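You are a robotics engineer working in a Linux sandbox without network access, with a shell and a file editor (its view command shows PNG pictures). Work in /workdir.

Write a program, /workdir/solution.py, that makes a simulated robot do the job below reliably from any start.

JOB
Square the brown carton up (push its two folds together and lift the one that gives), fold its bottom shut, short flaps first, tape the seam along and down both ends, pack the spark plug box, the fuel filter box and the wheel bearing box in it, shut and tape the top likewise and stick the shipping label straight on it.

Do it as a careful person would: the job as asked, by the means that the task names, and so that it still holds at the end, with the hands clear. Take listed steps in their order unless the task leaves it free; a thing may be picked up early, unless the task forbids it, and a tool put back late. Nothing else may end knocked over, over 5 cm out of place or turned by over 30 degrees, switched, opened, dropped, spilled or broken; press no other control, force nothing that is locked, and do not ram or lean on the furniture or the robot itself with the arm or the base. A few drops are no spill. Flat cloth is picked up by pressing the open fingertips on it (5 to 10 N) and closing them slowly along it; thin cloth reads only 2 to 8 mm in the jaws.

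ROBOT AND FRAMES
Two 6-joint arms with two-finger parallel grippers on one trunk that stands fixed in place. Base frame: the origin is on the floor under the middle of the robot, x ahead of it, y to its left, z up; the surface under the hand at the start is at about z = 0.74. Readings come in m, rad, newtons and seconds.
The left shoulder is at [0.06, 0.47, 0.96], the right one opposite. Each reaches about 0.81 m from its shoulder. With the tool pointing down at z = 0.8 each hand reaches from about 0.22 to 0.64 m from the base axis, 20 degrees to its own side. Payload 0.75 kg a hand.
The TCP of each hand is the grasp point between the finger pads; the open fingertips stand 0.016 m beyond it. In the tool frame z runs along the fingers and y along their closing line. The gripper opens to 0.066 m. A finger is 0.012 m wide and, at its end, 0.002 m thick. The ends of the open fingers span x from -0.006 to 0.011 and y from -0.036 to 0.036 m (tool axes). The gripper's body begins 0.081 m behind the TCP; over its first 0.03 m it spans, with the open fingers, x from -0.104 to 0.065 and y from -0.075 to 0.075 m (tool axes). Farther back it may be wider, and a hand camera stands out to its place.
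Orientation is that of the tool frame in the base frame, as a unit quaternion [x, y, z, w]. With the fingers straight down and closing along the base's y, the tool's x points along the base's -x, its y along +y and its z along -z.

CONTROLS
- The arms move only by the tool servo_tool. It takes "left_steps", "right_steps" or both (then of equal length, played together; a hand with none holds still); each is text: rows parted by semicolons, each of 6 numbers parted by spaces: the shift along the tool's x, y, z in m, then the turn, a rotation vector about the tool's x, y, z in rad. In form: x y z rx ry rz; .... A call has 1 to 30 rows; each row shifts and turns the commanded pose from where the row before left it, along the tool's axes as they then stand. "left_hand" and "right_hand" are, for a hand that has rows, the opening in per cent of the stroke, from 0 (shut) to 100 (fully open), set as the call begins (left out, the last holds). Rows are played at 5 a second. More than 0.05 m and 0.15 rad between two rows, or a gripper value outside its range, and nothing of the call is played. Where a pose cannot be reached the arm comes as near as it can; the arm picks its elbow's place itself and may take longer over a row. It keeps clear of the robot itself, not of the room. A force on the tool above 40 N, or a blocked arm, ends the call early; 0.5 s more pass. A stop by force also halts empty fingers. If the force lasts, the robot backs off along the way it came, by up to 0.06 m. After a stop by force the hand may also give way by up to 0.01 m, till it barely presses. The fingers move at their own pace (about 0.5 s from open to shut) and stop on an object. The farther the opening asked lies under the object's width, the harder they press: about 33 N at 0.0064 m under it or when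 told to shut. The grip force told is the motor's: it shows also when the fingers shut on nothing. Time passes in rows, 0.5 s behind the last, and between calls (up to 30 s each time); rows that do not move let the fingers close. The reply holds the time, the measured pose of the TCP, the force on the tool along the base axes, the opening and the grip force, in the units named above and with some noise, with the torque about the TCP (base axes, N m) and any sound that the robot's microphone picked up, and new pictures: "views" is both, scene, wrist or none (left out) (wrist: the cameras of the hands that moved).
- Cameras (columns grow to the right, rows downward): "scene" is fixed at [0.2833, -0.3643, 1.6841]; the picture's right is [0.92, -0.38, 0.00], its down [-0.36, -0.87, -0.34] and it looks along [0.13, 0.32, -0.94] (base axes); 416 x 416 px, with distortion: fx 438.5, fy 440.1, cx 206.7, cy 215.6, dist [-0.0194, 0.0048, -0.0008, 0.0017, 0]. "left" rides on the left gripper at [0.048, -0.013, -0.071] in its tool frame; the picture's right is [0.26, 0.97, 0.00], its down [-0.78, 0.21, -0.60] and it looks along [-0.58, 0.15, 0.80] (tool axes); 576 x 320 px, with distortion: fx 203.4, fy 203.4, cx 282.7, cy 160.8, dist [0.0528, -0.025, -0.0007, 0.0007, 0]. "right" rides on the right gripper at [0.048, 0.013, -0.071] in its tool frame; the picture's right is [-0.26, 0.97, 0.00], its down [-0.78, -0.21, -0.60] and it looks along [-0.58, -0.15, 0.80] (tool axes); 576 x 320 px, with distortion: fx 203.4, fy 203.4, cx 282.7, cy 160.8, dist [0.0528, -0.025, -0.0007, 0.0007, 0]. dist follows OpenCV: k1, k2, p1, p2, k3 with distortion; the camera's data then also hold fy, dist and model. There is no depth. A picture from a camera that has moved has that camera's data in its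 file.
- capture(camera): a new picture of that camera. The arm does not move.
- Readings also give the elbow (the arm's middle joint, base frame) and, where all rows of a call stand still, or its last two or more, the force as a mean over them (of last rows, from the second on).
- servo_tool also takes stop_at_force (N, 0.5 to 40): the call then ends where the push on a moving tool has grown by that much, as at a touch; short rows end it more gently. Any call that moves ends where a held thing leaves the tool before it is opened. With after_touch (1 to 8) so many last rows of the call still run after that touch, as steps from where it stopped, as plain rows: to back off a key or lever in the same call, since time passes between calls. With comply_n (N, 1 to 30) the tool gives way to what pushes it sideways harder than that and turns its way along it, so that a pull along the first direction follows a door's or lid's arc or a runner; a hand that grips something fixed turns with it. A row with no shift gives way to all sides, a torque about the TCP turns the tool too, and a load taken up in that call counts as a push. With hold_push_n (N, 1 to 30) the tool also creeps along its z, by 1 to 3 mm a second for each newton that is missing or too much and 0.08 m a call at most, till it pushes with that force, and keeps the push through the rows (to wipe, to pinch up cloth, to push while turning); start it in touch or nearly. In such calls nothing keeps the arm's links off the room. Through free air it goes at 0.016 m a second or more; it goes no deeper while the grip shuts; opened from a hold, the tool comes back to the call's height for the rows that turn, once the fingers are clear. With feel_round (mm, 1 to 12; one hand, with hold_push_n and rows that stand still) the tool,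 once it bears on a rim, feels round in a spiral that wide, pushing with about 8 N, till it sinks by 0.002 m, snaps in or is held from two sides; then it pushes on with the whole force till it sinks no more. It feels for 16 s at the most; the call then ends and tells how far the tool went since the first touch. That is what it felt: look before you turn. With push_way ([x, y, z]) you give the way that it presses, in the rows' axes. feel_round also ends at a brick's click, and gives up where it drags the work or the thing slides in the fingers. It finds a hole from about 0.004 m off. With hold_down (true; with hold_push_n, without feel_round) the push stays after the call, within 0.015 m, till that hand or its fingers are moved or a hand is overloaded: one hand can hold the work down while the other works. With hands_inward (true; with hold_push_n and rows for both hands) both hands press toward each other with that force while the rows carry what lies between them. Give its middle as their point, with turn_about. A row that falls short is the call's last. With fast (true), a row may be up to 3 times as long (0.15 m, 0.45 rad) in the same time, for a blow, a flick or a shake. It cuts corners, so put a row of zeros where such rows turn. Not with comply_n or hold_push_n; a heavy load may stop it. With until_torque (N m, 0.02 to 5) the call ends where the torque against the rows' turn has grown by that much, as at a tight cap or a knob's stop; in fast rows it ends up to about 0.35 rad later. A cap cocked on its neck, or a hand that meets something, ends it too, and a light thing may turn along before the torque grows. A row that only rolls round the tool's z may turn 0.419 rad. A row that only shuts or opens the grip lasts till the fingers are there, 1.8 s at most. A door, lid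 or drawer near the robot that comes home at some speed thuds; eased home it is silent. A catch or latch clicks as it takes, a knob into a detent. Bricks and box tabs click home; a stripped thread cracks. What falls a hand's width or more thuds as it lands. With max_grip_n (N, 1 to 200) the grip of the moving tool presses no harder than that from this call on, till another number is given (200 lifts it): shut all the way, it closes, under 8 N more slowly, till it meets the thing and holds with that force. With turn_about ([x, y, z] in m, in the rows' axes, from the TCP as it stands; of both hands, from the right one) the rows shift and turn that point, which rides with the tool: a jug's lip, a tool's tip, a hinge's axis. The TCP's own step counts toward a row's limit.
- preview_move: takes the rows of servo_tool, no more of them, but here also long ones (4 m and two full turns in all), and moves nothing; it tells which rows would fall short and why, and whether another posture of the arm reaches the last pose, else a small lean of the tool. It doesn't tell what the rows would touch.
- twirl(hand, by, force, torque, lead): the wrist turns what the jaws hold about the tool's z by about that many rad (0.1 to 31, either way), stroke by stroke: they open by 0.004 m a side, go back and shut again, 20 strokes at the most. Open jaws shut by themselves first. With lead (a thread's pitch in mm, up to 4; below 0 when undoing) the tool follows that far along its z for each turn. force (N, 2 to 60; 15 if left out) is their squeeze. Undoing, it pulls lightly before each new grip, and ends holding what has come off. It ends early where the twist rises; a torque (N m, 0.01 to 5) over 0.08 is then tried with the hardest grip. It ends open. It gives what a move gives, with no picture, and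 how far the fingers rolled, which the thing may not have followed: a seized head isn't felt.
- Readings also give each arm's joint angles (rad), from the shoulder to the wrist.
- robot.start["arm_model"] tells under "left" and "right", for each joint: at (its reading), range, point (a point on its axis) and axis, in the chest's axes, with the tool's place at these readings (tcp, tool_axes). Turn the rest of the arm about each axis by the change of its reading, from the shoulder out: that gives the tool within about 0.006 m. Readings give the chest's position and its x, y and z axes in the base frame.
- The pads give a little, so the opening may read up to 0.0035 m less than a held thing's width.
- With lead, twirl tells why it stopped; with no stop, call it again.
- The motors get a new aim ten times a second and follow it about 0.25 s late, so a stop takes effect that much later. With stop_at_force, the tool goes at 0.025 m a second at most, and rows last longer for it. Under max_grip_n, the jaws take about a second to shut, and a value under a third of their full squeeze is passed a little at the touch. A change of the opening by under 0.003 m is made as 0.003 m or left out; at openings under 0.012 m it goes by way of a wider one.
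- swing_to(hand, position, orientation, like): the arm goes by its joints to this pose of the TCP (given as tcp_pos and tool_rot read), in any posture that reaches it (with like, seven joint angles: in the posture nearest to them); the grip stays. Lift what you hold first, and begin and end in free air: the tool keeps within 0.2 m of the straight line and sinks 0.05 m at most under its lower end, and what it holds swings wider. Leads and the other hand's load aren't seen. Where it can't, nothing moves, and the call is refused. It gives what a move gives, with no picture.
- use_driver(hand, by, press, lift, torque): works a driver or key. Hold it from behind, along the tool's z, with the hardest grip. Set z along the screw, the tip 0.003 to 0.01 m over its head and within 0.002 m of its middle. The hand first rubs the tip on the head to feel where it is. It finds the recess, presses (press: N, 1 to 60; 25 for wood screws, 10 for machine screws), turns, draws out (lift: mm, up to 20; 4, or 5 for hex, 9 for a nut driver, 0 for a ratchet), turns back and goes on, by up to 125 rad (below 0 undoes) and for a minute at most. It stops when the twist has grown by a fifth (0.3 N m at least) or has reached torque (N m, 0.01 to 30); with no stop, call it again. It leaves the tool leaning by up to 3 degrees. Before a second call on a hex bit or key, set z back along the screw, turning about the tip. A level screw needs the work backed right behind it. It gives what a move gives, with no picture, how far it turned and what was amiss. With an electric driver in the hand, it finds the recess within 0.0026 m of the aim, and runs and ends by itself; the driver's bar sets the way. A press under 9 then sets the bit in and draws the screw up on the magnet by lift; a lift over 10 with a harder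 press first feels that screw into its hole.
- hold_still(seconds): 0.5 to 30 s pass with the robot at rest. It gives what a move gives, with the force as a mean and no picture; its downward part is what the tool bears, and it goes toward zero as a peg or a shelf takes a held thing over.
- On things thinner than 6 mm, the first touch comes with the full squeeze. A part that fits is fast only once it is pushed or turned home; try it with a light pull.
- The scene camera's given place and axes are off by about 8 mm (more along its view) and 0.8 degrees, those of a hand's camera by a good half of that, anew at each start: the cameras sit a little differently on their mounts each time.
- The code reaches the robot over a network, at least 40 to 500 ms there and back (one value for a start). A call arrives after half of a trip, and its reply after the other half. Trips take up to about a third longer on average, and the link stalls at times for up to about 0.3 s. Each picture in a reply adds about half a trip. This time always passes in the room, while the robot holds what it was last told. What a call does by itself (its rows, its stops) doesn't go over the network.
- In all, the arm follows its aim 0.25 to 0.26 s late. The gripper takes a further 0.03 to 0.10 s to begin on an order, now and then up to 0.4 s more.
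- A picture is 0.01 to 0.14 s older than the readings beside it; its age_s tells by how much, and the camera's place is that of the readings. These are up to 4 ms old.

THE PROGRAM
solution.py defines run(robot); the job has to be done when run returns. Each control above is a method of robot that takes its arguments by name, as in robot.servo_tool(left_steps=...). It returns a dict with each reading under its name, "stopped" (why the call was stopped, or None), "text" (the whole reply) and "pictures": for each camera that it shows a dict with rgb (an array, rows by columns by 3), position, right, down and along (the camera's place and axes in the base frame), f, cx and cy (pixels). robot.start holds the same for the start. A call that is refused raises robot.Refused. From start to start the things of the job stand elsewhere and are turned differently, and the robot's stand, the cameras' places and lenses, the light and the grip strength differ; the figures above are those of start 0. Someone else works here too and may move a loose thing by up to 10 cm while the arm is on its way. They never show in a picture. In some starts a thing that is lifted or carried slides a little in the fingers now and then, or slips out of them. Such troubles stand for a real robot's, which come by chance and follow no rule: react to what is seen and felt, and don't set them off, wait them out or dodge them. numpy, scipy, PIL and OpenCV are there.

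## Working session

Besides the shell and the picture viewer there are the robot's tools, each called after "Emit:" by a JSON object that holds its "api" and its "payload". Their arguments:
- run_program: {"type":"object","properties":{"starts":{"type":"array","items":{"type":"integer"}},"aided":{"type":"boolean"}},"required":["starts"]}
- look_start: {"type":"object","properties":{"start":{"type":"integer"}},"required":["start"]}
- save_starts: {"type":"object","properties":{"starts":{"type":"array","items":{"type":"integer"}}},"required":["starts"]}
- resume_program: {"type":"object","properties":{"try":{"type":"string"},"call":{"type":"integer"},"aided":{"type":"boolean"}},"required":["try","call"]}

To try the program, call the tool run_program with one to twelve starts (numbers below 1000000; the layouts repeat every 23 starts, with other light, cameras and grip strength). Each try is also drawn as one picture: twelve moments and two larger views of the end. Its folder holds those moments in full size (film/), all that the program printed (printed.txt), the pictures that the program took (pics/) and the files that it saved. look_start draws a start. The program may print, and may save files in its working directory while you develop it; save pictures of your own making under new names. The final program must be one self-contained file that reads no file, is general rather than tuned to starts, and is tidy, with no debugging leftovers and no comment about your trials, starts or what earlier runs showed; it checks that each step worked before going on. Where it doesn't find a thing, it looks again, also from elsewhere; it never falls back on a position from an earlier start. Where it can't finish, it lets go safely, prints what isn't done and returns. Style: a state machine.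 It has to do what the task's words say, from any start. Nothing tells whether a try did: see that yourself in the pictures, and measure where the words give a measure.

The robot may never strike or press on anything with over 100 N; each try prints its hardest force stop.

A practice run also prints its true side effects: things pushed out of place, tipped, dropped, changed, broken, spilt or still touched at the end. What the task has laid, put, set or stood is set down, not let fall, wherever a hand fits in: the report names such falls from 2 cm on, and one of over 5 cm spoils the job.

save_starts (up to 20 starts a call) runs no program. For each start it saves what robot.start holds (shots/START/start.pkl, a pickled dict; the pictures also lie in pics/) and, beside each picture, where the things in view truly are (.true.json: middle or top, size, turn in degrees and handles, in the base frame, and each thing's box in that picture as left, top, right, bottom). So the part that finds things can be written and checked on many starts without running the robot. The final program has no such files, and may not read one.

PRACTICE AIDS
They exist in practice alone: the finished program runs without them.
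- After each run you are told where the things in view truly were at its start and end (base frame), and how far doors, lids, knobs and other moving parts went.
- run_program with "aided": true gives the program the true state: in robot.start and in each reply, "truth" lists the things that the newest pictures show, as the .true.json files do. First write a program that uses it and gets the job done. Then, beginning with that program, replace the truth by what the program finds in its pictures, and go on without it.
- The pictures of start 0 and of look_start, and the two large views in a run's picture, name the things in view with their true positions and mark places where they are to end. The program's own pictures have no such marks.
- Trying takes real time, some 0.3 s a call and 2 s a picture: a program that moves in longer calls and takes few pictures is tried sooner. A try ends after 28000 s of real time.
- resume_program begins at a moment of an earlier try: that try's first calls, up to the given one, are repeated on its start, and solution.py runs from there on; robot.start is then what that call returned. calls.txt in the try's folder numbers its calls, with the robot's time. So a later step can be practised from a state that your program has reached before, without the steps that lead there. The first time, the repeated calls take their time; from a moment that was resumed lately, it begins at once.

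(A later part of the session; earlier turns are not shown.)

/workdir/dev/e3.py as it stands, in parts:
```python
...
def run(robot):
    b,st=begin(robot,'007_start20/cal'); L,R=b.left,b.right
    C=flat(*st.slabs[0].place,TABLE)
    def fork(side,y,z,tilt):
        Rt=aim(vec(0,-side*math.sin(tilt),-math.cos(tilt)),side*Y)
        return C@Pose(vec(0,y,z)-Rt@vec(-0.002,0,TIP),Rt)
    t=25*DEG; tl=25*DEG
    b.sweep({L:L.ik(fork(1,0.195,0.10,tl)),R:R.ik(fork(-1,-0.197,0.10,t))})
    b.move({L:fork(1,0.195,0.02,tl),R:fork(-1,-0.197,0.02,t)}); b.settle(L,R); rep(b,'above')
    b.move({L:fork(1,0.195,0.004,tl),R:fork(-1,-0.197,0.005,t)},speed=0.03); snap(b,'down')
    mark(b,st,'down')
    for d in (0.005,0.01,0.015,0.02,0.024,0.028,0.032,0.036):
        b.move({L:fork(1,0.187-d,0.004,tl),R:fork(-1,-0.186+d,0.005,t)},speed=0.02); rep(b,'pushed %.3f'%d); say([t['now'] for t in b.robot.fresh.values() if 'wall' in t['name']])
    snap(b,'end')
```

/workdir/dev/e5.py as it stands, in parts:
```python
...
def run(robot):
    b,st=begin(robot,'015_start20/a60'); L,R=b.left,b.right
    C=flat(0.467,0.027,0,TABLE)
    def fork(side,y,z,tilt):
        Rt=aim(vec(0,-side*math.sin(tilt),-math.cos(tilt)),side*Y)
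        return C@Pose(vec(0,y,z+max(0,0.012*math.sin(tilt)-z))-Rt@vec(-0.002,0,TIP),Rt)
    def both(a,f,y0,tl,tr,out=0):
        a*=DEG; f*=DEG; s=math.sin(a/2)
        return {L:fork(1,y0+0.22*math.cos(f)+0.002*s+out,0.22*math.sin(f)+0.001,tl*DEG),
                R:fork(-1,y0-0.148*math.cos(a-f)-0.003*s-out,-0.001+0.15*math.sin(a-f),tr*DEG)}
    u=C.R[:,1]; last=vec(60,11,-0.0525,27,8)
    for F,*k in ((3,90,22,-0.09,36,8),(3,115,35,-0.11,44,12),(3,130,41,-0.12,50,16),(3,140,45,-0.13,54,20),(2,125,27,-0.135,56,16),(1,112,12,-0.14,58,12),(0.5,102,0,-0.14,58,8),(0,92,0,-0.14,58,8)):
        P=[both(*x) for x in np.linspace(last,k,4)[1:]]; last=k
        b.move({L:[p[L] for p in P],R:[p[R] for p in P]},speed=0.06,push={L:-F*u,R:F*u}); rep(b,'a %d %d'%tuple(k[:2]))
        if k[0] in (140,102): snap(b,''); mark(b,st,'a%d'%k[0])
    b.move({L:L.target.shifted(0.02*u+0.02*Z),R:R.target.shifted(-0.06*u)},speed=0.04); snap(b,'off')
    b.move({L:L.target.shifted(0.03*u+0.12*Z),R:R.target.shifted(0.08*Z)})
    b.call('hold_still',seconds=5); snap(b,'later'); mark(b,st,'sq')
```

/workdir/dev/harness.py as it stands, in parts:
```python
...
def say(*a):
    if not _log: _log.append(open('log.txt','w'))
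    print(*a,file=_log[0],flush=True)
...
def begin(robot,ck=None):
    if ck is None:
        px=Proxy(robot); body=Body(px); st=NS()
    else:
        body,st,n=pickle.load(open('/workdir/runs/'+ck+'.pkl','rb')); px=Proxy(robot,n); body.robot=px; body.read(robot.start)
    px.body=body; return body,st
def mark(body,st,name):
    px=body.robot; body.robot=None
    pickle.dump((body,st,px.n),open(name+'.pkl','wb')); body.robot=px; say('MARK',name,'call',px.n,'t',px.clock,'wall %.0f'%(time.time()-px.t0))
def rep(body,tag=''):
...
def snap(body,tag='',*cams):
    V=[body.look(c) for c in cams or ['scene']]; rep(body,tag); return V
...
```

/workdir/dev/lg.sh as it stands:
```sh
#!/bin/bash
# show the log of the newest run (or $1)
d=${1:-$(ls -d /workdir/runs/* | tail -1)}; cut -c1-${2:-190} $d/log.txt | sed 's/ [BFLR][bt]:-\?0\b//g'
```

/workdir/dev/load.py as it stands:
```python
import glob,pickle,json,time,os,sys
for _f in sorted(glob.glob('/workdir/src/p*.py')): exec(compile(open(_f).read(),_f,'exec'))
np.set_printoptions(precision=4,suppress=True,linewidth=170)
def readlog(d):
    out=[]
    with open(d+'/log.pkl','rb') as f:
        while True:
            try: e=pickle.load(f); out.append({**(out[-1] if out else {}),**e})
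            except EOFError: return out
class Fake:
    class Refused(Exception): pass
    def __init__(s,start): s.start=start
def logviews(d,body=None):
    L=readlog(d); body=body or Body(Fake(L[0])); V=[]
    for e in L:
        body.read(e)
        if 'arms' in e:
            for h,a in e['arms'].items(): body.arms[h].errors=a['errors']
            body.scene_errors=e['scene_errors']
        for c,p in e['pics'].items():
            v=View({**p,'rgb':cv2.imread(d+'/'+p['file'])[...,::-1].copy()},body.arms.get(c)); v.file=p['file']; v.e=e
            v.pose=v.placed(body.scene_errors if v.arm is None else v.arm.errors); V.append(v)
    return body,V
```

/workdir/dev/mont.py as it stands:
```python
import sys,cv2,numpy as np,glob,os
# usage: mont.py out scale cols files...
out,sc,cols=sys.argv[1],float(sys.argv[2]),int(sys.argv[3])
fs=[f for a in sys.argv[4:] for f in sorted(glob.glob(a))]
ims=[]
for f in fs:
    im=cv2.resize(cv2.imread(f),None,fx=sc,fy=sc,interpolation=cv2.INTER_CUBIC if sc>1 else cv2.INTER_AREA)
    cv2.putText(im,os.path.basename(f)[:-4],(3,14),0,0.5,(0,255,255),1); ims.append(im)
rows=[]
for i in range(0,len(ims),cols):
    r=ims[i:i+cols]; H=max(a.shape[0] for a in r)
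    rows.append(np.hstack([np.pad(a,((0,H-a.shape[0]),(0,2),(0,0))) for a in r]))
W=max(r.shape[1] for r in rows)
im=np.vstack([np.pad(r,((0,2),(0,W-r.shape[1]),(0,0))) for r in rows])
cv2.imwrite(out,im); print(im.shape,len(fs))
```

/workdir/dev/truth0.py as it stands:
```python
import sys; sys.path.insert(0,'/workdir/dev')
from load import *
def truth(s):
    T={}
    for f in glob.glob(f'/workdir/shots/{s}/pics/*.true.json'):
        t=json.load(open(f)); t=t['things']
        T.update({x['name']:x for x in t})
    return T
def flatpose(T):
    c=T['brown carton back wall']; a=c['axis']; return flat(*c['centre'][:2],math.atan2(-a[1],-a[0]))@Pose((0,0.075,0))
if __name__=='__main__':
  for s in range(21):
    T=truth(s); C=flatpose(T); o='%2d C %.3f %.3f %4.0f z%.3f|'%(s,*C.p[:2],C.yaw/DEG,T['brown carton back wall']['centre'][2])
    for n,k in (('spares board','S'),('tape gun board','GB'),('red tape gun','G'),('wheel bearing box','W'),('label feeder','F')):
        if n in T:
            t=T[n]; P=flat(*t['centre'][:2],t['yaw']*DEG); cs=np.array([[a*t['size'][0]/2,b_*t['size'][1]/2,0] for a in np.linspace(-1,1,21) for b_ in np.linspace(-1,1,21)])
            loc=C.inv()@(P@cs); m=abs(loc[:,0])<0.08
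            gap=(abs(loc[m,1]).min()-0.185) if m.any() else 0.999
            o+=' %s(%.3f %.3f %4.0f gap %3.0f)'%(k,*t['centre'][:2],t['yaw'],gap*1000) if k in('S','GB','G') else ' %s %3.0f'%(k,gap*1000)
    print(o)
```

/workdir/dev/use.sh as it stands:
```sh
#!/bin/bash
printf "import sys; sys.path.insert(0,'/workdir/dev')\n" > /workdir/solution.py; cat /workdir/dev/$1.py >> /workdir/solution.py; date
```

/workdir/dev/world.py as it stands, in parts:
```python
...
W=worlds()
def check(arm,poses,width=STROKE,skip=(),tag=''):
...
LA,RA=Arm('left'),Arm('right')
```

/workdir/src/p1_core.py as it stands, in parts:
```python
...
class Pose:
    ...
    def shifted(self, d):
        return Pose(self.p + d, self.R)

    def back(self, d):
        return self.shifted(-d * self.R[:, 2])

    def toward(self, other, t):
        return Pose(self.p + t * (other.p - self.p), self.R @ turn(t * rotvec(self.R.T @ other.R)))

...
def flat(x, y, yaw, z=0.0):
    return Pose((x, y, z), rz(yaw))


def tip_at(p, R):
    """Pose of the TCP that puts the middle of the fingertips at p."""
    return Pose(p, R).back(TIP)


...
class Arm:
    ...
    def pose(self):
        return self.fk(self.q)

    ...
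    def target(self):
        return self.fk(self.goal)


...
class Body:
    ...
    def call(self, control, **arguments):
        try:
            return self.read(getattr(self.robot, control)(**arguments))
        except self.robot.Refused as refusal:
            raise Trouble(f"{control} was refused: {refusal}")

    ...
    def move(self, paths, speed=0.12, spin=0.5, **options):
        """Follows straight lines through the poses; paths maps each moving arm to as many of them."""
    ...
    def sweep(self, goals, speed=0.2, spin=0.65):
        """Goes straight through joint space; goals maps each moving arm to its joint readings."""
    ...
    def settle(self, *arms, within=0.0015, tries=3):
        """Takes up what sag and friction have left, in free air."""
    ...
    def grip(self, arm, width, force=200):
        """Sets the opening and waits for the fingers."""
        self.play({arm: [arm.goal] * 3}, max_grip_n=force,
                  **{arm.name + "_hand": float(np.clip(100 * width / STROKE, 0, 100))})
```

View /workdir/v/a.png

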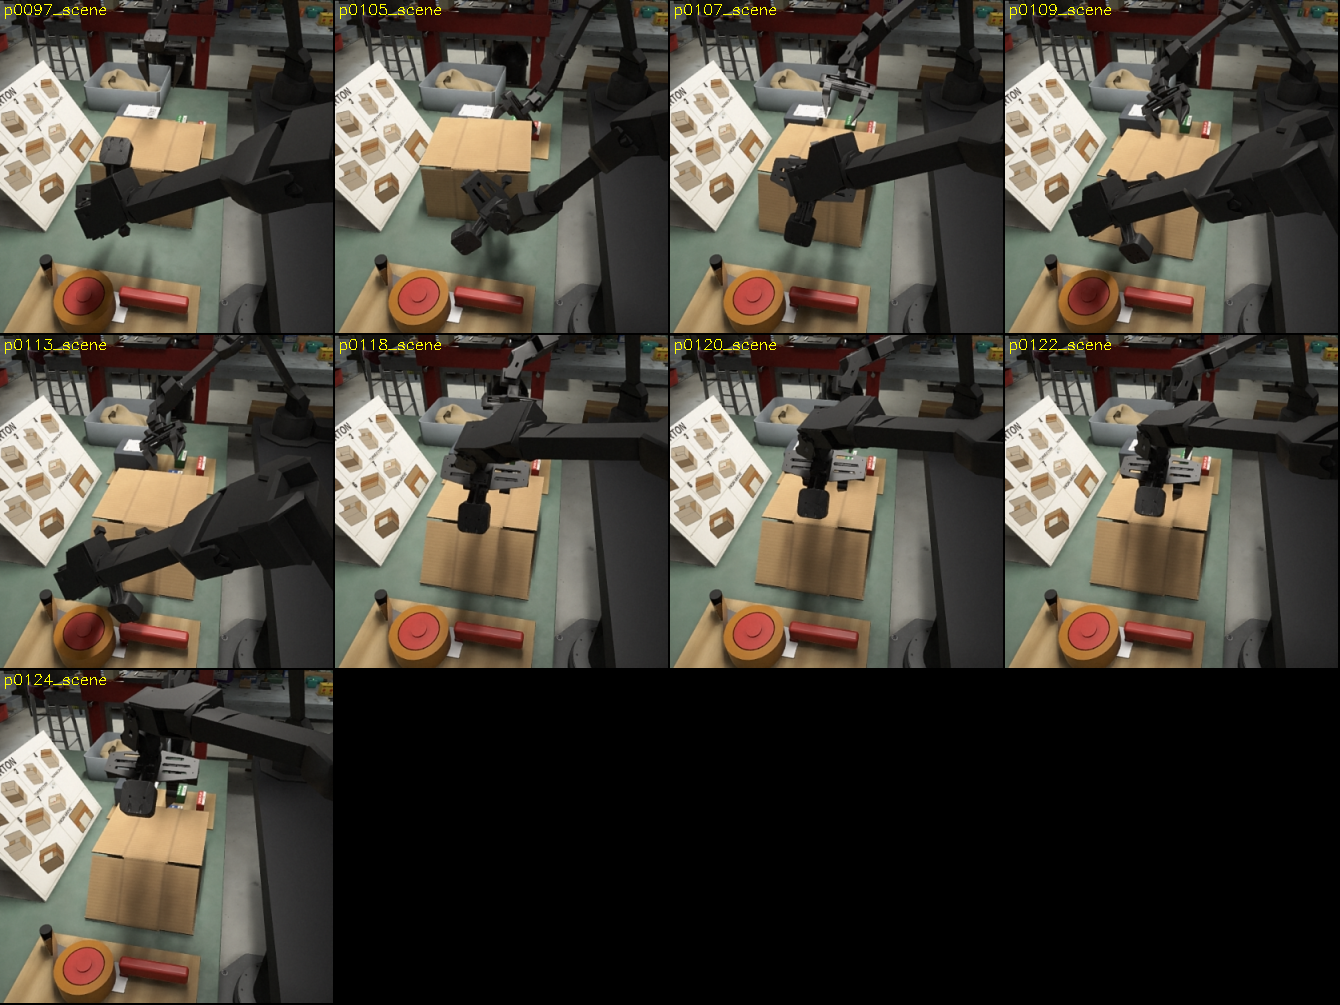

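```bash
cd /workdir; dev/lg.sh runs/017_start20; echo; dev/lg.sh runs/018_start20; sed -n 1,30p runs/018_start20/solution.py; ls v; python3 - <<'E'
import sys; sys.path.insert(0,'dev')
from load import *
L=readlog('runs/020_start20')
for e in L[4:10]:
    print(e['n'],e['call'],e['clock'],e['left_wrist_torque'],e['right_wrist_torque'],[ (t['name'][13:],t['centre'],t.get('now')) for t in e['truth'] if 'wall' in t['name']])
E
```

```text
104 beside l e[0, -1, -1] F[-5, 2, 5] w66 r e[-1, 0, 1] F[4, 2, -7] w66 |  Bw:100 Lw:80 Rw:80 C[0.465, -0.003, 0.742] y-91 t0
105 touch l e[2, 3, -2] F[-7, 8, 6] w66 r e[4, -2, 0] F[-6, -6, 4] w66 |  Bw:98 Lw:82 Rw:82 C[0.467, -0.008, 0.742] y-91 t0
107 squeezed l e[0, -1, -2] F[-4, 10, 5] w66 r e[2, 1, 1] F[-5, -9, 4] w66 |  Bw:91 Lw:89 Rw:89 C[0.465, -0.017, 0.742] y-90 t0
MARK held call 107 t 161.6 wall 15
Traceback (most recent call last):
  File "/workdir/dev/harness.py", line 48, in run
    try: f(robot)
         ~^^^^^^^
  File "solution.py", line 23, in run
    b.move({a:[palm(at(s),a.side,l0,t) for s in np.linspace(0,0.5,6)] for a in P},speed=0.06,spin=0.4); snap(b,'half')
    ~~~~~~^^^^^^^^^^^^^^^^^^^^^^^^^^^^^^^^^^^^^^^^^^^^^^^^^^^^^^^^^^^^^^^^^^^^^^^^^^^^^^^^^^^^^^^^^^^^
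  File "/workdir/src/p1_core.py", line 364, in move
    raise Trouble(f"the {arm.name} arm cannot follow a path near {pose.p.round(3)}")
load.Trouble: the left arm cannot follow a path near [0.455 0.116 0.878]


103 beside l e[0, -2, 1] F[-6, 3, 4] w66 r e[-1, -1, 0] F[9, 2, -6] w66 |  Bw:100 Lw:80 Rw:80 C[0.465, -0.003, 0.742] y-91 t0
104 touch l e[0, 0, 0] F[-8, 5, 5] w66 r e[0, -1, -1] F[-8, -4, 4] w66 |  Bw:101 Lw:79 Rw:79 C[0.465, -0.003, 0.742] y-91 t0
106 squeezed l e[-4, -7, 1] F[-7, 6, 4] w66 r e[-3, 5, -1] F[-6, -5, 3] w66 |  Bw:112 Lw:68 Rw:68 C[0.47, -0.001, 0.756] y-87 t7
MARK held call 106 t 153.8 wall 11
108 half l e[-5, -6, 1] F[-11, 4, 2] w66 r e[-4, 5, 0] F[-10, -4, 2] w66 |  Bw:113 Lw:67 Rw:67 C[0.465, 0.032, 0.752] y-88 t5
110 turned l e[-4, -6, 5] F[2, 0, 4] w66 r e[-2, 3, 0] F[-7, -4, 4] w66 |  Bw:130 Lw:50 Rw:50 C[0.434, 0.081, 0.745] y-88 t2
112 down l e[-4, -7, 7] F[-9, 4, 6] w66 r e[-2, 4, 0] F[-10, -6, 4] w66 |  Bw:138 Lw:42 Rw:42 C[0.434, 0.096, 0.744] y-88 t1
115 off l e[0, -1, 1] F[11, -4, -7] w66 r e[0, 0, 1] F[9, 4, -7] w66 |  Bw:129 Lw:51 Rw:51 C[0.436, 0.096, 0.742] y-88 t0
118 rest l e[2, -1, 1] F[7, 0, 6] w66 r e[2, 1, -1] F[7, 0, 4] w66 |  C[0.436, 0.096, 0.742] y-88 t0
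MARK up call 118 t 172.4 wall 33
none (0.68, 0.33, 0.9)
import sys; sys.path.insert(0,'/workdir/dev')
from harness import *
def palm(K,side,lean,t,out=0.0,cam=-1):
    """K: frame at the contact middle, y along the long axis. lean: angle of w about y from K.z."""
    n=side*Y; w=ry(lean)@Z
    Rt=aim(-(n*math.cos(t)+w*math.sin(t)),cam*w)
    corner=vec(-0.002 if cam*t<0 else 0.010,0,TIP)
    return K@Pose(n*(0.1135+out)+w*cam*(corner[0]-0.004)-Rt@corner,Rt)
@guarded
def run(robot):
    b,st=begin(robot,'016_start20/sq'); L,R=b.left,b.right
    K=flat(0.465,-0.016,-1*DEG,TABLE+0.078); t=28*DEG; l0=-18*DEG; u=K.R[:,1]
    P={a:palm(K,a.side,l0,t,0.03) for a in (L,R)}
    b.sweep({a:a.ik(P[a].shifted(0.13*Z)) for a in P})
    b.move(P); b.settle(L,R); snap(b,'beside')
    b.move({a:palm(K,a.side,l0,t,0.0) for a in P},speed=0.03); rep(b,'touch')
    b.press({a:-a.side*7*u for a in P}); snap(b,'squeezed'); mark(b,st,'held')
    K1=flat(0.44,0.0,0,TABLE+0.128)
    def at(s):
        k=K.toward(K1,s); a=s*90*DEG
        k.p[2]=TABLE+0.078*math.cos(a)+0.128*math.sin(a)+0.015
        return k@Pose(R=ry(a))
    b.move({a:[palm(at(s),a.side,l0,t-s*13*DEG) for s in np.linspace(0,0.5,6)] for a in P},speed=0.06,spin=0.4); snap(b,'half')
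    b.move({a:[palm(at(s),a.side,l0,t-s*13*DEG) for s in np.linspace(0.6,1,5)] for a in P},speed=0.06,spin=0.4); snap(b,'turned')
    b.move({a:a.target.shifted(-0.018*Z) for a in P},speed=0.02); snap(b,'down')
    b.press({a:0*Z for a in P})
    b.move({a:a.target.shifted(0.03*a.side*Y) for a in P},speed=0.03); snap(b,'off')
    b.move({a:a.target.shifted(0.03*a.side*Y+0.12*Z) for a in P})
    b.sweep({a:REST for a in P}); snap(b,'rest'); mark(b,st,'up')
    G=flat(0.479,0.34,0,0.775)
a.png
b.png
c.png
free.png
101 servo_tool 152.0 [-0.1, -0.09, -0.03] [0.23, -0.16, 0.04] [('left wall', [0.467, 0.096, 0.818], 79.8), ('right wall', [0.463, -0.128, 0.817], 79.8), ('back wall', [0.465, -0.029, 0.893], 100.2)]
102 servo_tool 152.9 [-0.08, -0.09, -0.02] [0.11, -0.14, 0.08] [('left wall', [0.467, 0.096, 0.818], 79.8), ('right wall', [0.463, -0.128, 0.817], 79.8), ('back wall', [0.465, -0.029, 0.893], 100.2)]
103 servo_tool 154.4 [-0.17, -0.14, -0.1] [0.22, -0.19, 0.07] [('left wall', [0.466, 0.098, 0.818], 82.2), ('right wall', [0.47, -0.126, 0.818], 82.2), ('back wall', [0.468, -0.024, 0.894], 97.8)]
104 servo_tool 156.0 [-0.19, -0.11, 0.04] [-0.06, 0.1, -0.11] [('left wall', [0.469, 0.096, 0.819], 84.6), ('right wall', [0.488, -0.126, 0.822], 84.6), ('back wall', [0.479, -0.021, 0.897], 95.4)]
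105 capture 156.0 [-0.19, -0.11, 0.04] [-0.06, 0.1, -0.11] [('left wall', [0.469, 0.096, 0.819], 84.1), ('right wall', [0.488, -0.126, 0.824], 84.1), ('back wall', [0.479, -0.021, 0.898], 95.9)]
106 servo_tool 159.5 [0.05, -0.11, 0.21] [-0.06, -0.12, -0.25] [('left wall', [0.462, 0.138, 0.816], 72.1), ('right wall', [0.45, -0.085, 0.815], 72.1), ('back wall', [0.455, 0.003, 0.888], 107.9)]
```

```bash
cd /workdir; cat > dev/e7.py <<'E'
from e6 import *
@guarded
def run(robot):
    b,st=begin(robot,'020_start20/held'); L,R=b.left,b.right
    snap(b,'held','left','right')
    for i in range(3):
        b.move({a:a.target.shifted(0.01*Z) for a in (L,R)},speed=0.02); snap(b,'up','left','right')
        say([(t['name'][13:],t['centre']) for t in b.robot.fresh.values() if 'wall' in t['name']])
    snap(b)
E
dev/use.sh e7
```

```text
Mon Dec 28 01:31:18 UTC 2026
```

Emit:
{"api": "resume_program", "payload": {"try": "020_start20", "call": 105, "aided": true}}

```text
start 20: the program ran to its end; ended at 163 s after 12 calls; force stops 0; side effects: pk carton right is still touched; pk carton left is still touched; picture: runs/021_start20/film.png
truly, at the start (base frame, m): brown carton middle [0.465, 0.105, 0.742], turned -90.0 degrees; spark plug box middle [0.355, -0.325, 0.759], turned -90.0 degrees; brown carton inside top [0.42, 0.105, 0.818], turned -90.0 degrees; fuel filter box middle [0.43, -0.35, 0.763], turned -90.0 degrees; wheel bearing box middle [0.435, -0.24, 0.758], turned -90.0 degrees; shipping label middle [0.56, -0.315, 0.821], turned -90.0 degrees; spares board middle [0.48, -0.295, 0.743], turned -90.0 degrees; label feeder middle [0.586, -0.315, 0.783], turned -90.0 degrees; brown carton left bottom flap middle [0.38, 0.14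, 0.748], turned to 0.0 degrees (shut 90.0, open 0.0); brown carton front bottom flap middle [0.376, 0.105, 0.742], turned to 0.0 degrees (shut 90.0, open 0.0); brown carton left wall middle [0.465, 0.14, 0.748], turned to 2.0 degrees (shut 90.0, open 0.0); brown carton back bottom flap middle [0.376, -0.045, 0.751], turned to 0.0 degrees (shut 90.0, open 0.0); brown carton back wall middle [0.465, -0.045, 0.751], turned to 178.0 degrees (shut 90.0, open 0.0); brown carton right bottom flap middle [0.38, -0.08, 0.744], turned to -0.0 degrees (shut 90.0, open 0.0); brown carton left top flap middle [0.55, 0.14, 0.748], turned to 0.0 degrees (shut 90.0, open 0.0); brown carton front top flap middle [0.554, 0.105, 0.742], turned to 0.0 degrees (shut 90.0, open 0.0)
truly, at the end (base frame, m): brown carton middle [0.48, -0.007, 0.772], turned -84.0 degrees; spark plug box middle [0.355, -0.325, 0.759], turned -90.0 degrees; wheel bearing box middle [0.435, -0.24, 0.758], turned -90.0 degrees; shipping label middle [0.56, -0.315, 0.821], turned -90.0 degrees; brown carton right wall middle [0.492, -0.12, 0.878], turned to 68.9 degrees (shut 90.0, open 0.0); brown carton right bottom flap middle [0.407, -0.129, 0.878], turned to -0.0 degrees (shut 90.0, open 0.0); brown carton left wall middle [0.469, 0.094, 0.818], turned to 68.9 degrees (shut 90.0, open 0.0); brown carton left bottom flap middle [0.385, 0.085, 0.818], turned to 0.0 degrees (shut 90.0, open 0.0); brown carton left top flap middle [0.554, 0.103, 0.818], turned to 0.0 degrees (shut 90.0, open 0.0); brown carton right top flap middle [0.576, -0.111, 0.878], turned to -0.0 degrees (shut 90.0, open 0.0); brown carton back wall middle [0.481, -0.019, 0.925], turned to 111.1 degrees (shut 90.0, open 0.0); brown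 carton back bottom flap middle [0.393, -0.028, 0.925], turned to 0.0 degrees (shut 90.0, open 0.0); brown carton back top flap middle [0.57, -0.01, 0.925], turned to 0.0 degrees (shut 90.0, open 0.0); brown carton front bottom flap middle [0.392, -0.016, 0.772], turned to 0.0 degrees (shut 90.0, open 0.0); brown carton front top flap middle [0.568, 0.002, 0.772], turned to 0.0 degrees (shut 90.0, open 0.0); spares board middle [0.48, -0.295, 0.743], turned -90.0 degrees
truly, parts that move: brown carton left bottom flap turns from 90 (shut) to 0 (open) degrees: 0 at the start, 0 to 0 on the way, 0 at the end; brown carton front bottom flap turns from 90 (shut) to 0 (open) degrees: 0 at the start, 0 to 0 on the way, 0 at the end; brown carton left wall turns from 90 (shut) to 0 (open) degrees: 2 at the start, 2 to 84.6 on the way, 68.9 at the end; brown carton back bottom flap turns from 90 (shut) to 0 (open) degrees: 0 at the start, 0 to 0 on the way, 0 at the end; brown carton back wall turns from 90 (shut) to 0 (open) degrees: 178 at the start, 95.4 to 178 on the way, 111.1 at the end; brown carton right bottom flap turns from 90 (shut) to 0 (open) degrees: -0 at the start, -0 to -0 on the way, -0 at the end; brown carton left top flap turns from 90 (shut) to 0 (open) degrees: 0 at the start, 0 to 0 on the way, 0 at the end; brown carton front top flap turns from 90 (shut) to 0 (open) degrees: 0 at the start, 0 to 0 on the way, 0 at the end
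```

```bash
cd /workdir; dev/lg.sh; d=$(ls -d runs/* | tail -1); python3 dev/mont.py v/a.png 1 2 "$d/p010[67]*t.png" "$d/p011[56]*t.png"
```

```text
107 held l e[-1, -2, -1] F[-7, 11, 4] w66 r e[1, 2, 0] F[-4, -9, 3] w66 |  Bw:104 Lw:76 Rw:76 C[0.478, -0.009, 0.759] y-85 t9
110 up l e[-4, -9, 3] F[2, 1, -8] w66 r e[-1, 8, 5] F[5, 1, -9] w66 |  Bw:111 Lw:69 Rw:69 C[0.481, -0.007, 0.771] y-84 t16
[('right wall', [0.494, -0.122, 0.877]), ('left wall', [0.47, 0.093, 0.818]), ('back wall', [0.482, -0.021, 0.924])]
113 up l e[-4, -9, 3] F[6, -2, -7] w66 r e[-1, 8, 6] F[6, 3, -8] w66 |  Bw:112 Lw:68 Rw:68 C[0.481, -0.007, 0.772] y-84 t16
[('right wall', [0.493, -0.121, 0.879]), ('left wall', [0.47, 0.093, 0.818]), ('back wall', [0.482, -0.02, 0.925])]
116 up l e[-4, -9, 4] F[7, -3, -8] w66 r e[-2, 9, 5] F[7, 2, -8] w66 |  Bw:112 Lw:68 Rw:68 C[0.48, -0.007, 0.773] y-84 t16
[('right wall', [0.492, -0.12, 0.88]), ('left wall', [0.469, 0.094, 0.818]), ('back wall', [0.481, -0.019, 0.926])]
117  l e[-4, -9, 4] F[7, -3, -8] w66 r e[-2, 9, 5] F[7, 2, -8] w66 |  Bw:111 Lw:69 Rw:69 C[0.48, -0.007, 0.772] y-84 t16
(644, 1156, 3) 4
```

View /workdir/v/a.png

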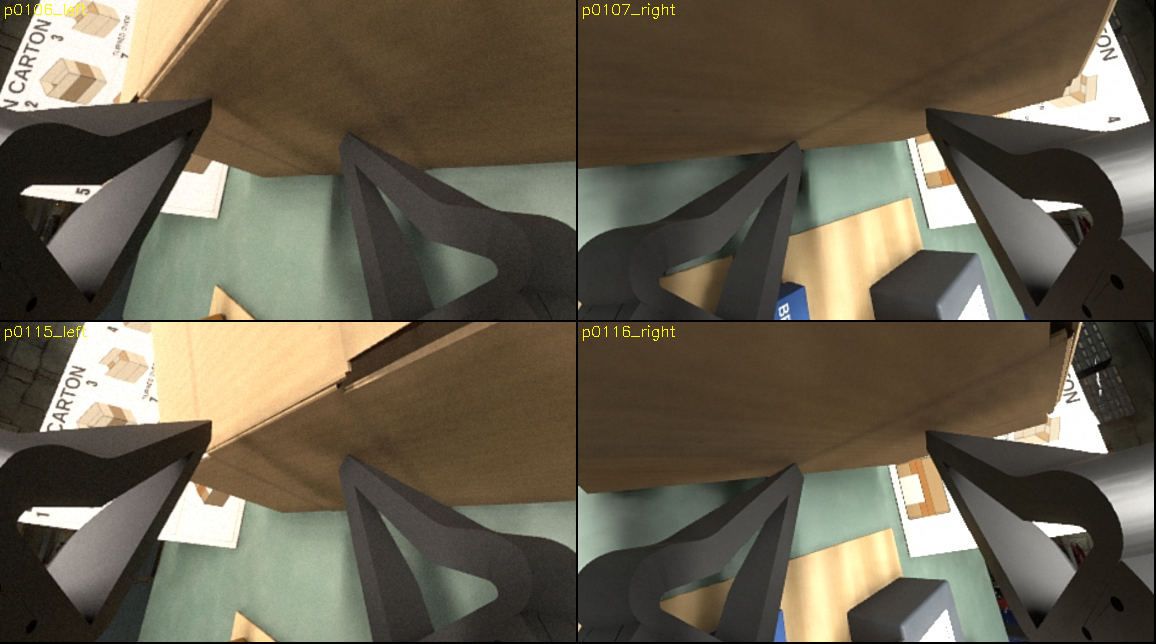

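```bash
cd /workdir; cat > dev/e7.py <<'E'
from e6 import *
def walls(b): say('    t',b.robot.clock,[(t['name'][13:],t['centre']) for t in b.robot.fresh.values() if 'wall' in t['name']],b.left.pose.p,b.right.pose.p)
@guarded
def run(robot):
    b,st=begin(robot,'017_start20/held'); L,R=b.left,b.right
    walls(b)
    b.move({a:a.target.shifted(0.03*Z) for a in (L,R)},speed=0.05); rep(b,'up'); walls(b)
    for i in range(5):
        b.call('hold_still',seconds=1); rep(b); walls(b)
    snap(b,'','left','right','scene')
E
dev/use.sh e7; grep -n "l0=" runs/017_start20/solution.py
```

```text
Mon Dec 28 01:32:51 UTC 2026
12:    K=flat(0.465,-0.016,-1*DEG,TABLE+0.078); t=28*DEG; l0=-55*DEG; u=K.R[:,1]
```

Emit:
{"api": "resume_program", "payload": {"try": "017_start20", "call": 107, "aided": true}}

```text
start 20: the program ran to its end; ended at 173 s after 9 calls; force stops 0; side effects: pk carton right is still touched; pk carton left is still touched; picture: runs/022_start20/film.png
truly, at the start (base frame, m): brown carton middle [0.465, 0.105, 0.742], turned -90.0 degrees; spark plug box middle [0.355, -0.325, 0.759], turned -90.0 degrees; brown carton inside top [0.42, 0.105, 0.818], turned -90.0 degrees; fuel filter box middle [0.43, -0.35, 0.763], turned -90.0 degrees; wheel bearing box middle [0.435, -0.24, 0.758], turned -90.0 degrees; shipping label middle [0.56, -0.315, 0.821], turned -90.0 degrees; spares board middle [0.48, -0.295, 0.743], turned -90.0 degrees; label feeder middle [0.586, -0.315, 0.783], turned -90.0 degrees; brown carton left bottom flap middle [0.38, 0.14, 0.748], turned to 0.0 degrees (shut 90.0, open 0.0); brown carton front bottom flap middle [0.376, 0.105, 0.742], turned to 0.0 degrees (shut 90.0, open 0.0); brown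 carton left wall middle [0.465, 0.14, 0.748], turned to 2.0 degrees (shut 90.0, open 0.0); brown carton back bottom flap middle [0.376, -0.045, 0.751], turned to 0.0 degrees (shut 90.0, open 0.0); brown carton back wall middle [0.465, -0.045, 0.751], turned to 178.0 degrees (shut 90.0, open 0.0); brown carton right bottom flap middle [0.38, -0.08, 0.744], turned to -0.0 degrees (shut 90.0, open 0.0); brown carton left top flap middle [0.55, 0.14, 0.748], turned to 0.0 degrees (shut 90.0, open 0.0); brown carton front top flap middle [0.554, 0.105, 0.742], turned to 0.0 degrees (shut 90.0, open 0.0)
truly, at the end (base frame, m): brown carton middle [0.46, -0.017, 0.771], turned -91.0 degrees; shipping label middle [0.56, -0.315, 0.821], turned -90.0 degrees; brown carton left wall middle [0.462, 0.093, 0.849], turned to 89.2 degrees (shut 90.0, open 0.0); brown carton right wall middle [0.46, -0.13, 0.848], turned to 89.2 degrees (shut 90.0, open 0.0); brown carton left bottom flap middle [0.377, 0.094, 0.849], turned to 0.0 degrees (shut 90.0, open 0.0); brown carton right bottom flap middle [0.375, -0.129, 0.848], turned to -0.0 degrees (shut 90.0, open 0.0); brown carton right top flap middle [0.544, -0.131, 0.848], turned to -0.0 degrees (shut 90.0, open 0.0); brown carton left top flap middle [0.547, 0.093, 0.848], turned to 0.0 degrees (shut 90.0, open 0.0); brown carton back wall middle [0.461, -0.019, 0.925], turned to 90.8 degrees (shut 90.0, open 0.0); brown carton back bottom flap middle [0.372, -0.018, 0.925], turned to 0.0 degrees (shut 90.0, open 0.0); brown carton front bottom flap middle [0.372, -0.017, 0.772], turned to 0.0 degrees (shut 90.0, open 0.0); brown carton back top flap middle [0.55, -0.02, 0.925], turned to 0.0 degrees (shut 90.0, open 0.0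); brown carton front top flap middle [0.549, -0.018, 0.771], turned to 0.1 degrees (shut 90.0, open 0.0); spares board middle [0.48, -0.295, 0.743], turned -90.0 degrees; label feeder middle [0.586, -0.315, 0.783], turned -90.0 degrees; red tape gun middle [0.479, 0.34, 0.775], turned 0.0 degrees
truly, parts that move: brown carton left bottom flap turns from 90 (shut) to 0 (open) degrees: 0 at the start, 0 to 0 on the way, 0 at the end; brown carton front bottom flap turns from 90 (shut) to 0 (open) degrees: 0 at the start, 0 to 0 on the way, 0 at the end; brown carton left wall turns from 90 (shut) to 0 (open) degrees: 2 at the start, 2 to 89.2 on the way, 89.2 at the end; brown carton back bottom flap turns from 90 (shut) to 0 (open) degrees: 0 at the start, 0 to 0 on the way, 0 at the end; brown carton back wall turns from 90 (shut) to 0 (open) degrees: 178 at the start, 90.8 to 178 on the way, 90.8 at the end; brown carton right bottom flap turns from 90 (shut) to 0 (open) degrees: -0 at the start, -0 to -0 on the way, -0 at the end; brown carton left top flap turns from 90 (shut) to 0 (open) degrees: 0 at the start, 0 to 0 on the way, 0 at the end; brown carton front top flap turns from 90 (shut) to 0 (open) degrees: 0 at the start, 0 to 0.1 on the way, 0.1 at the end
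```

```bash
cd /workdir; dev/lg.sh
```

```text
    t 161.8 [('left wall', [0.466, 0.094, 0.819]), ('right wall', [0.464, -0.13, 0.819]), ('back wall', [0.465, -0.019, 0.895])] [0.4574 0.1118 0.8226] [ 0.4555 -0.1431  0.8256]
108 up l e[-3, -2, -4] F[8, 3, -10] w66 r e[-2, 1, -1] F[7, -3, -9] w66 |  Bw:91 Lw:89 Rw:89 C[0.462, -0.017, 0.77] y-91 t0
    t 163.2 [('left wall', [0.463, 0.093, 0.847]), ('right wall', [0.461, -0.13, 0.847]), ('back wall', [0.462, -0.02, 0.924])] [0.4548 0.1112 0.8506] [ 0.4513 -0.1433  0.8541]
109  l e[-3, -1, -4] F[7, 1, -7] w66 r e[-2, 1, 0] F[6, -3, -8] w66 |  Bw:91 Lw:89 Rw:89 C[0.461, -0.017, 0.77] y-91 t0
    t 164.9 [('left wall', [0.462, 0.093, 0.847]), ('right wall', [0.46, -0.13, 0.847]), ('back wall', [0.462, -0.02, 0.924])] [0.4542 0.1113 0.851 ] [ 0.4512 -0.1433  0.8548]
110  l e[-3, -2, -3] F[6, 1, -7] w66 r e[-2, 1, 0] F[5, -4, -8] w66 |  Bw:91 Lw:89 Rw:89 C[0.461, -0.017, 0.771] y-91 t0
    t 166.8 [('left wall', [0.462, 0.093, 0.848]), ('right wall', [0.46, -0.13, 0.848]), ('back wall', [0.461, -0.02, 0.924])] [0.4544 0.1112 0.852 ] [ 0.4513 -0.1435  0.8545]
111  l e[-4, -1, -3] F[5, 2, -7] w66 r e[-2, 1, 0] F[4, -4, -7] w66 |  Bw:91 Lw:89 Rw:89 C[0.461, -0.017, 0.771] y-91 t0
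    t 168.6 [('left wall', [0.462, 0.093, 0.848]), ('right wall', [0.46, -0.13, 0.848]), ('back wall', [0.461, -0.019, 0.924])] [0.4538 0.1115 0.8514] [ 0.4509 -0.1437  0.8549]
112  l e[-4, -1, -2] F[5, 4, -8] w66 r e[-3, 2, 0] F[4, -4, -7] w66 |  Bw:91 Lw:89 Rw:89 C[0.461, -0.017, 0.771] y-91 t0
    t 170.3 [('left wall', [0.462, 0.093, 0.848]), ('right wall', [0.46, -0.13, 0.848]), ('back wall', [0.461, -0.019, 0.925])] [0.454  0.1114 0.8524] [ 0.4502 -0.1429  0.8549]
113  l e[-4, -1, -3] F[4, 3, -7] w66 r e[-3, 2, 1] F[3, -5, -7] w66 |  Bw:91 Lw:89 Rw:89 C[0.46, -0.017, 0.771] y-91 t0
    t 172.0 [('left wall', [0.462, 0.093, 0.848]), ('right wall', [0.46, -0.13, 0.848]), ('back wall', [0.461, -0.019, 0.925])] [0.4534 0.1117 0.8518] [ 0.4504 -0.1428  0.8559]
116  l e[-4, -1, -3] F[4, 3, -7] w66 r e[-3, 2, 1] F[3, -5, -7] w66 |  Bw:91 Lw:89 Rw:89 C[0.46, -0.017, 0.771] y-91 t0
```

```bash
cd /workdir
ls runs/018_start20/*.png runs/018_start20/pics | head -40; sed -n 30,60p runs/018_start20/solution.py
```

```text
runs/018_start20/film.png
runs/018_start20/p0097_scene.png
runs/018_start20/p0103_scene.png
runs/018_start20/p0106_scene.png
runs/018_start20/p0108_scene.png
runs/018_start20/p0110_scene.png
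runs/018_start20/p0112_scene.png
runs/018_start20/p0115_scene.png
runs/018_start20/p0118_scene.png
runs/018_start20/p0119_left.png
runs/018_start20/p0123_left.png
runs/018_start20/p0127_left.png
runs/018_start20/p0131_left.png
runs/018_start20/p0135_left.png
runs/018_start20/p0139_left.png
runs/018_start20/p0143_left.png

runs/018_start20/pics:
126_scene.json
126_scene.png
133_scene.json
133_scene.png
136_scene.json
136_scene.png
138_scene.json
138_scene.png
140_scene.json
140_scene.png
142_scene.json
142_scene.png
145_scene.json
145_scene.png
148_scene.json
148_scene.png
149_left.json
149_left.png
153_left.json
153_left.png
158_left.json
158_left.png
    G=flat(0.479,0.34,0,0.775)
    for eye,tgt,xd in (((0.40,0.33,0.95),(0.48,0.33,0.775),X),((0.55,0.32,0.93),(0.58,0.32,0.775),X),((0.57,0.20,0.88),(0.60,0.30,0.775),X),((0.55,0.46,0.88),(0.60,0.32,0.775),X),((0.42,0.20,0.88),(0.44,0.32,0.775),X),((0.42,0.46,0.88),(0.44,0.32,0.775),X),((0.68,0.33,0.90),(0.61,0.31,0.775),X)):
        best=[]; seat=b.look('left').seat if not hasattr(st,'seat') else st.seat; st.seat=seat
        for roll in np.arange(0,360,15)*DEG:
            cam=Pose(eye,aim(vec(*tgt)-vec(*eye),vec(1,0.01,0))@rz(roll)@rx(-0.3)); T=cam@seat.inv()
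            low=min((T@vec(*p))[2] for p in ((0,0.036,0.016),(0,-0.036,0.016),(-0.11,0,-0.09),(0,0.075,-0.08),(0,-0.075,-0.08)))
            if low>0.815 and L.room(T)>0.1: best.append((abs(L.ik(T)-L.goal).max(),roll,T))
        if not best: say('none',eye); continue
        T=min(best,key=lambda x:x[0])[2]
        b.move({L:L.target.shifted(0.04*Z)}); b.sweep({L:L.ik(T.shifted(0.04*Z))}); b.move({L:T}); b.look('left')
```

```bash
cd /workdir; d=runs/018_start20; python3 dev/mont.py v/a.png 1.25 2 $d/p0123_left.png $d/p0127_left.png $d/p0131_left.png $d/p0135_left.png $d/p0139_left.png $d/p0143_left.png
```

```text
(1206, 1444, 3) 6
```

View /workdir/v/a.png

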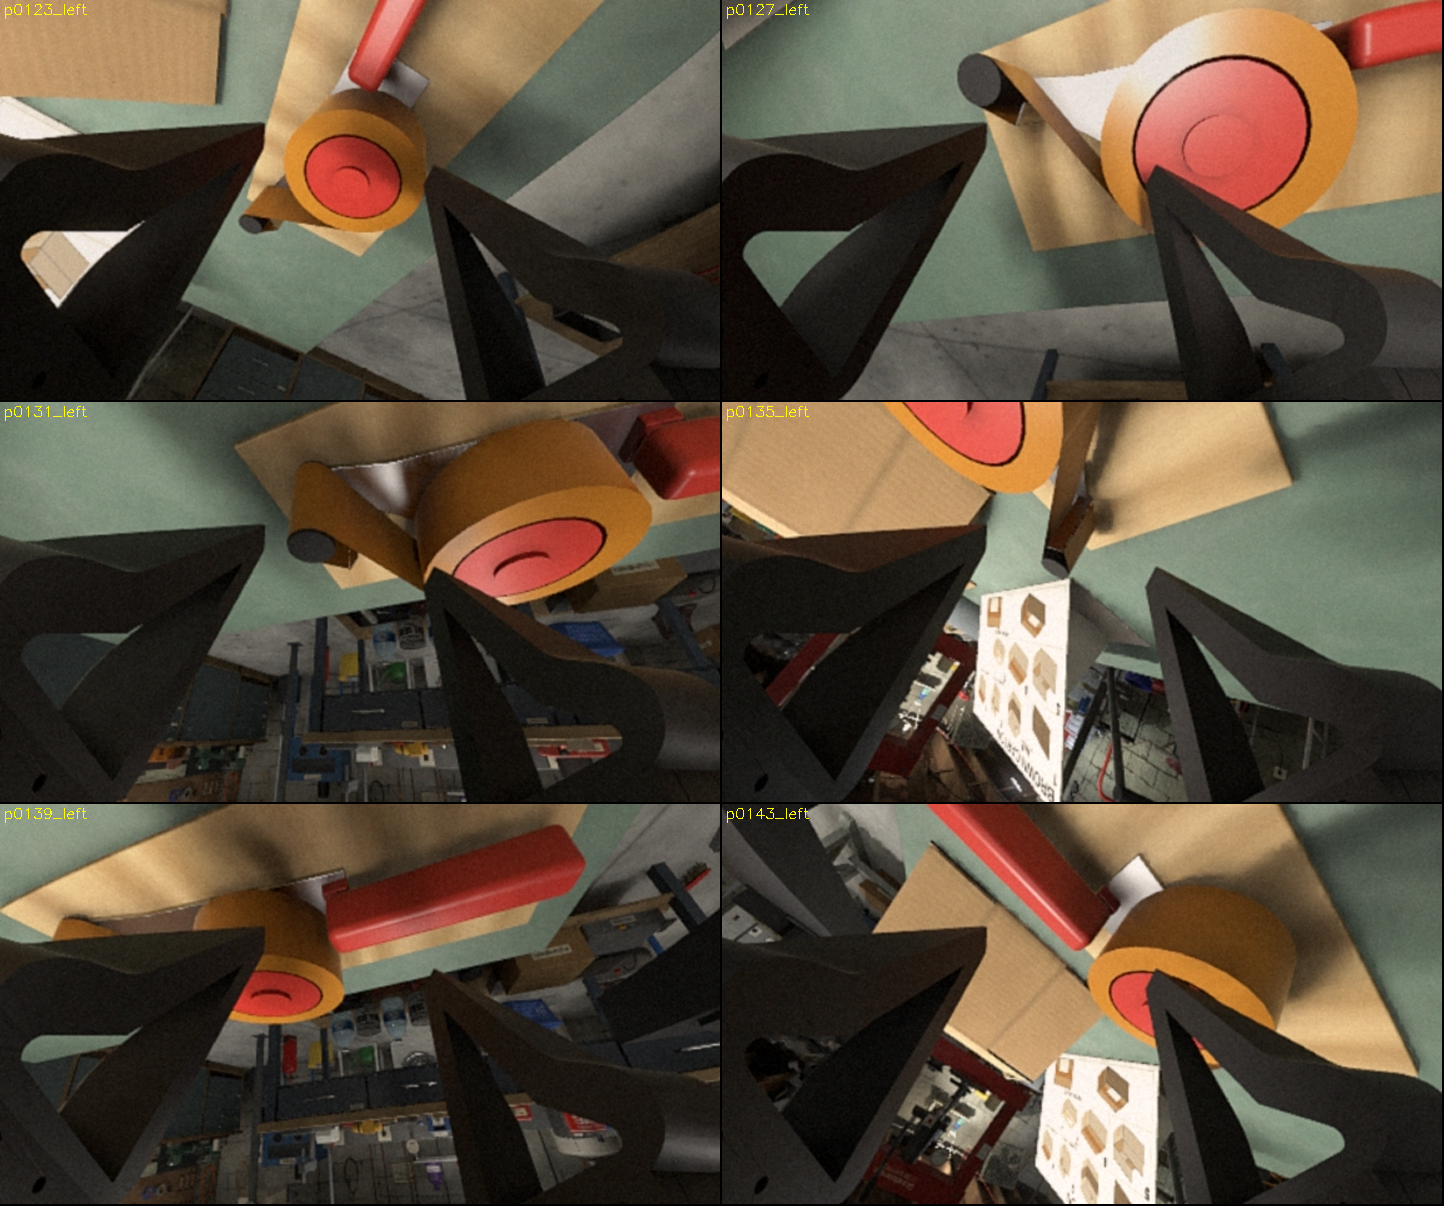

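```bash
cd /workdir; cat > dev/e8.py <<'E'
from harness import *
G0=flat(0.620,0.290,0,0.775)
T0=tip_at(vec(0.442,0.323,0.753),DOWN)
H=G0.inv()@T0
def hang(p,heading,lean):
    """gun with roller at p, travelling along heading, handle leaning ahead by lean"""
    return Pose(p,rz(heading)@ry(lean)@np.column_stack([-Z,-X,Y]))@H
def gun(b):
    t=b.robot.fresh.get('red tape gun'); say('     gun',t and (t['centre'],t['yaw'],t['tilt']),'pred',(b.left.pose@H.inv()@vec(-0.141,0.05,0)).round(3),'tq',b.robot.last.get('left_wrist_torque'),[ (n,t['centre']) for n,t in b.robot.fresh.items() if 'tape' in n and 'gun' not in n and 'centre' in t])
@guarded
def run(robot):
    b,st=begin(robot,'007_start20/cal'); L,R=b.left,b.right
    b.sweep({L:L.ik(T0.back(0.1))}); b.move({L:T0.back(0.06)},left_hand=75); b.settle(L); snap(b,'above','left')
    b.move({L:T0},speed=0.05); b.settle(L); rep(b,'down')
    b.grip(L,0); snap(b,'grip','left','scene'); gun(b); mark(b,st,'grip')
    b.move({L:T0.back(0.12)},speed=0.06); snap(b,'lifted','left','scene'); gun(b)
    P=hang(vec(0.37,0.10,0.85),10*DEG,0)
    b.move({L:[T0.back(0.2),P]},speed=0.1); snap(b,'hang','left','scene'); gun(b); mark(b,st,'hang')
E
cd dev; python3 - <<'E'
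import world; from world import *
from e8 import *
world.W={20:W[20]}
P=hang(vec(0.37,0.10,0.85),10*DEG,0)
print(P.p,P.R)
check(LA,[T0.back(0.2).toward(P,t) for t in np.linspace(0,1,11)])
for h in (0,15,30):
  for x in (0.3,0.42,0.55):
    check(LA,[hang(vec(x,0.04,0.92),h*DEG,l*DEG) for l in (-20,0,25,50)],tag='h%d x%.2f'%(h,x))
E
```

```text
[0.3385 0.0884 1.028 ] [[ 0.     -0.9848  0.1736]
 [ 0.     -0.1736 -0.9848]
 [ 1.      0.      0.    ]]
 left room 44 jump 20 [18.  8. 90. -0. 60. 21.] [ 37.  14. 129. 128.  82.  44.] {}
h0 x0.30 left room 40 jump 32 [ 34.  -3.  99. 109.  48.  14.] [ 58.  22. 131. 135.  62. 104.] {}
h0 x0.42 left room 29 jump 34 [26. 10. 65. 98. 57. 28.] [ 41.  41. 115. 116.  65. 122.] {}
h0 x0.55 left UNREACHABLE [3]
h15 x0.30 left room 4 jump 39 [ 35.  -3. 113. 126.  37. -13.] [ 69.  13. 130. 171.  52.  91.] {}
h15 x0.42 left room 34 jump 35 [ 27.   8.  86. 111.  42.  11.] [ 50.  30. 117. 141.  53. 107.] {}
h15 x0.55 left room 9 jump 40 [21. 23. 28. 89. 45. 30.] [ 37.  61.  94. 120.  54. 141.] {'leaflet': (0.005, 20)}
h30 x0.30 left room 8 jump 333 [  40.   -2.  124. -166.   34.  -43.] [ 78.   5. 125. 167.  44.  72.] {}
h30 x0.42 left room -4 jump 42 [ 29.   9. 101. 132.  31. -19.] [ 59.  21. 114. 179.  43.  89.] {}
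h30 x0.55 left room 24 jump 39 [ 23.  23.  64. 110.  31.   8.] [ 45.  42.  94. 149.  40. 115.] {}
```

```bash
cd /workdir; dev/use.sh e8
```

```text
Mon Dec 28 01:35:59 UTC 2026
```

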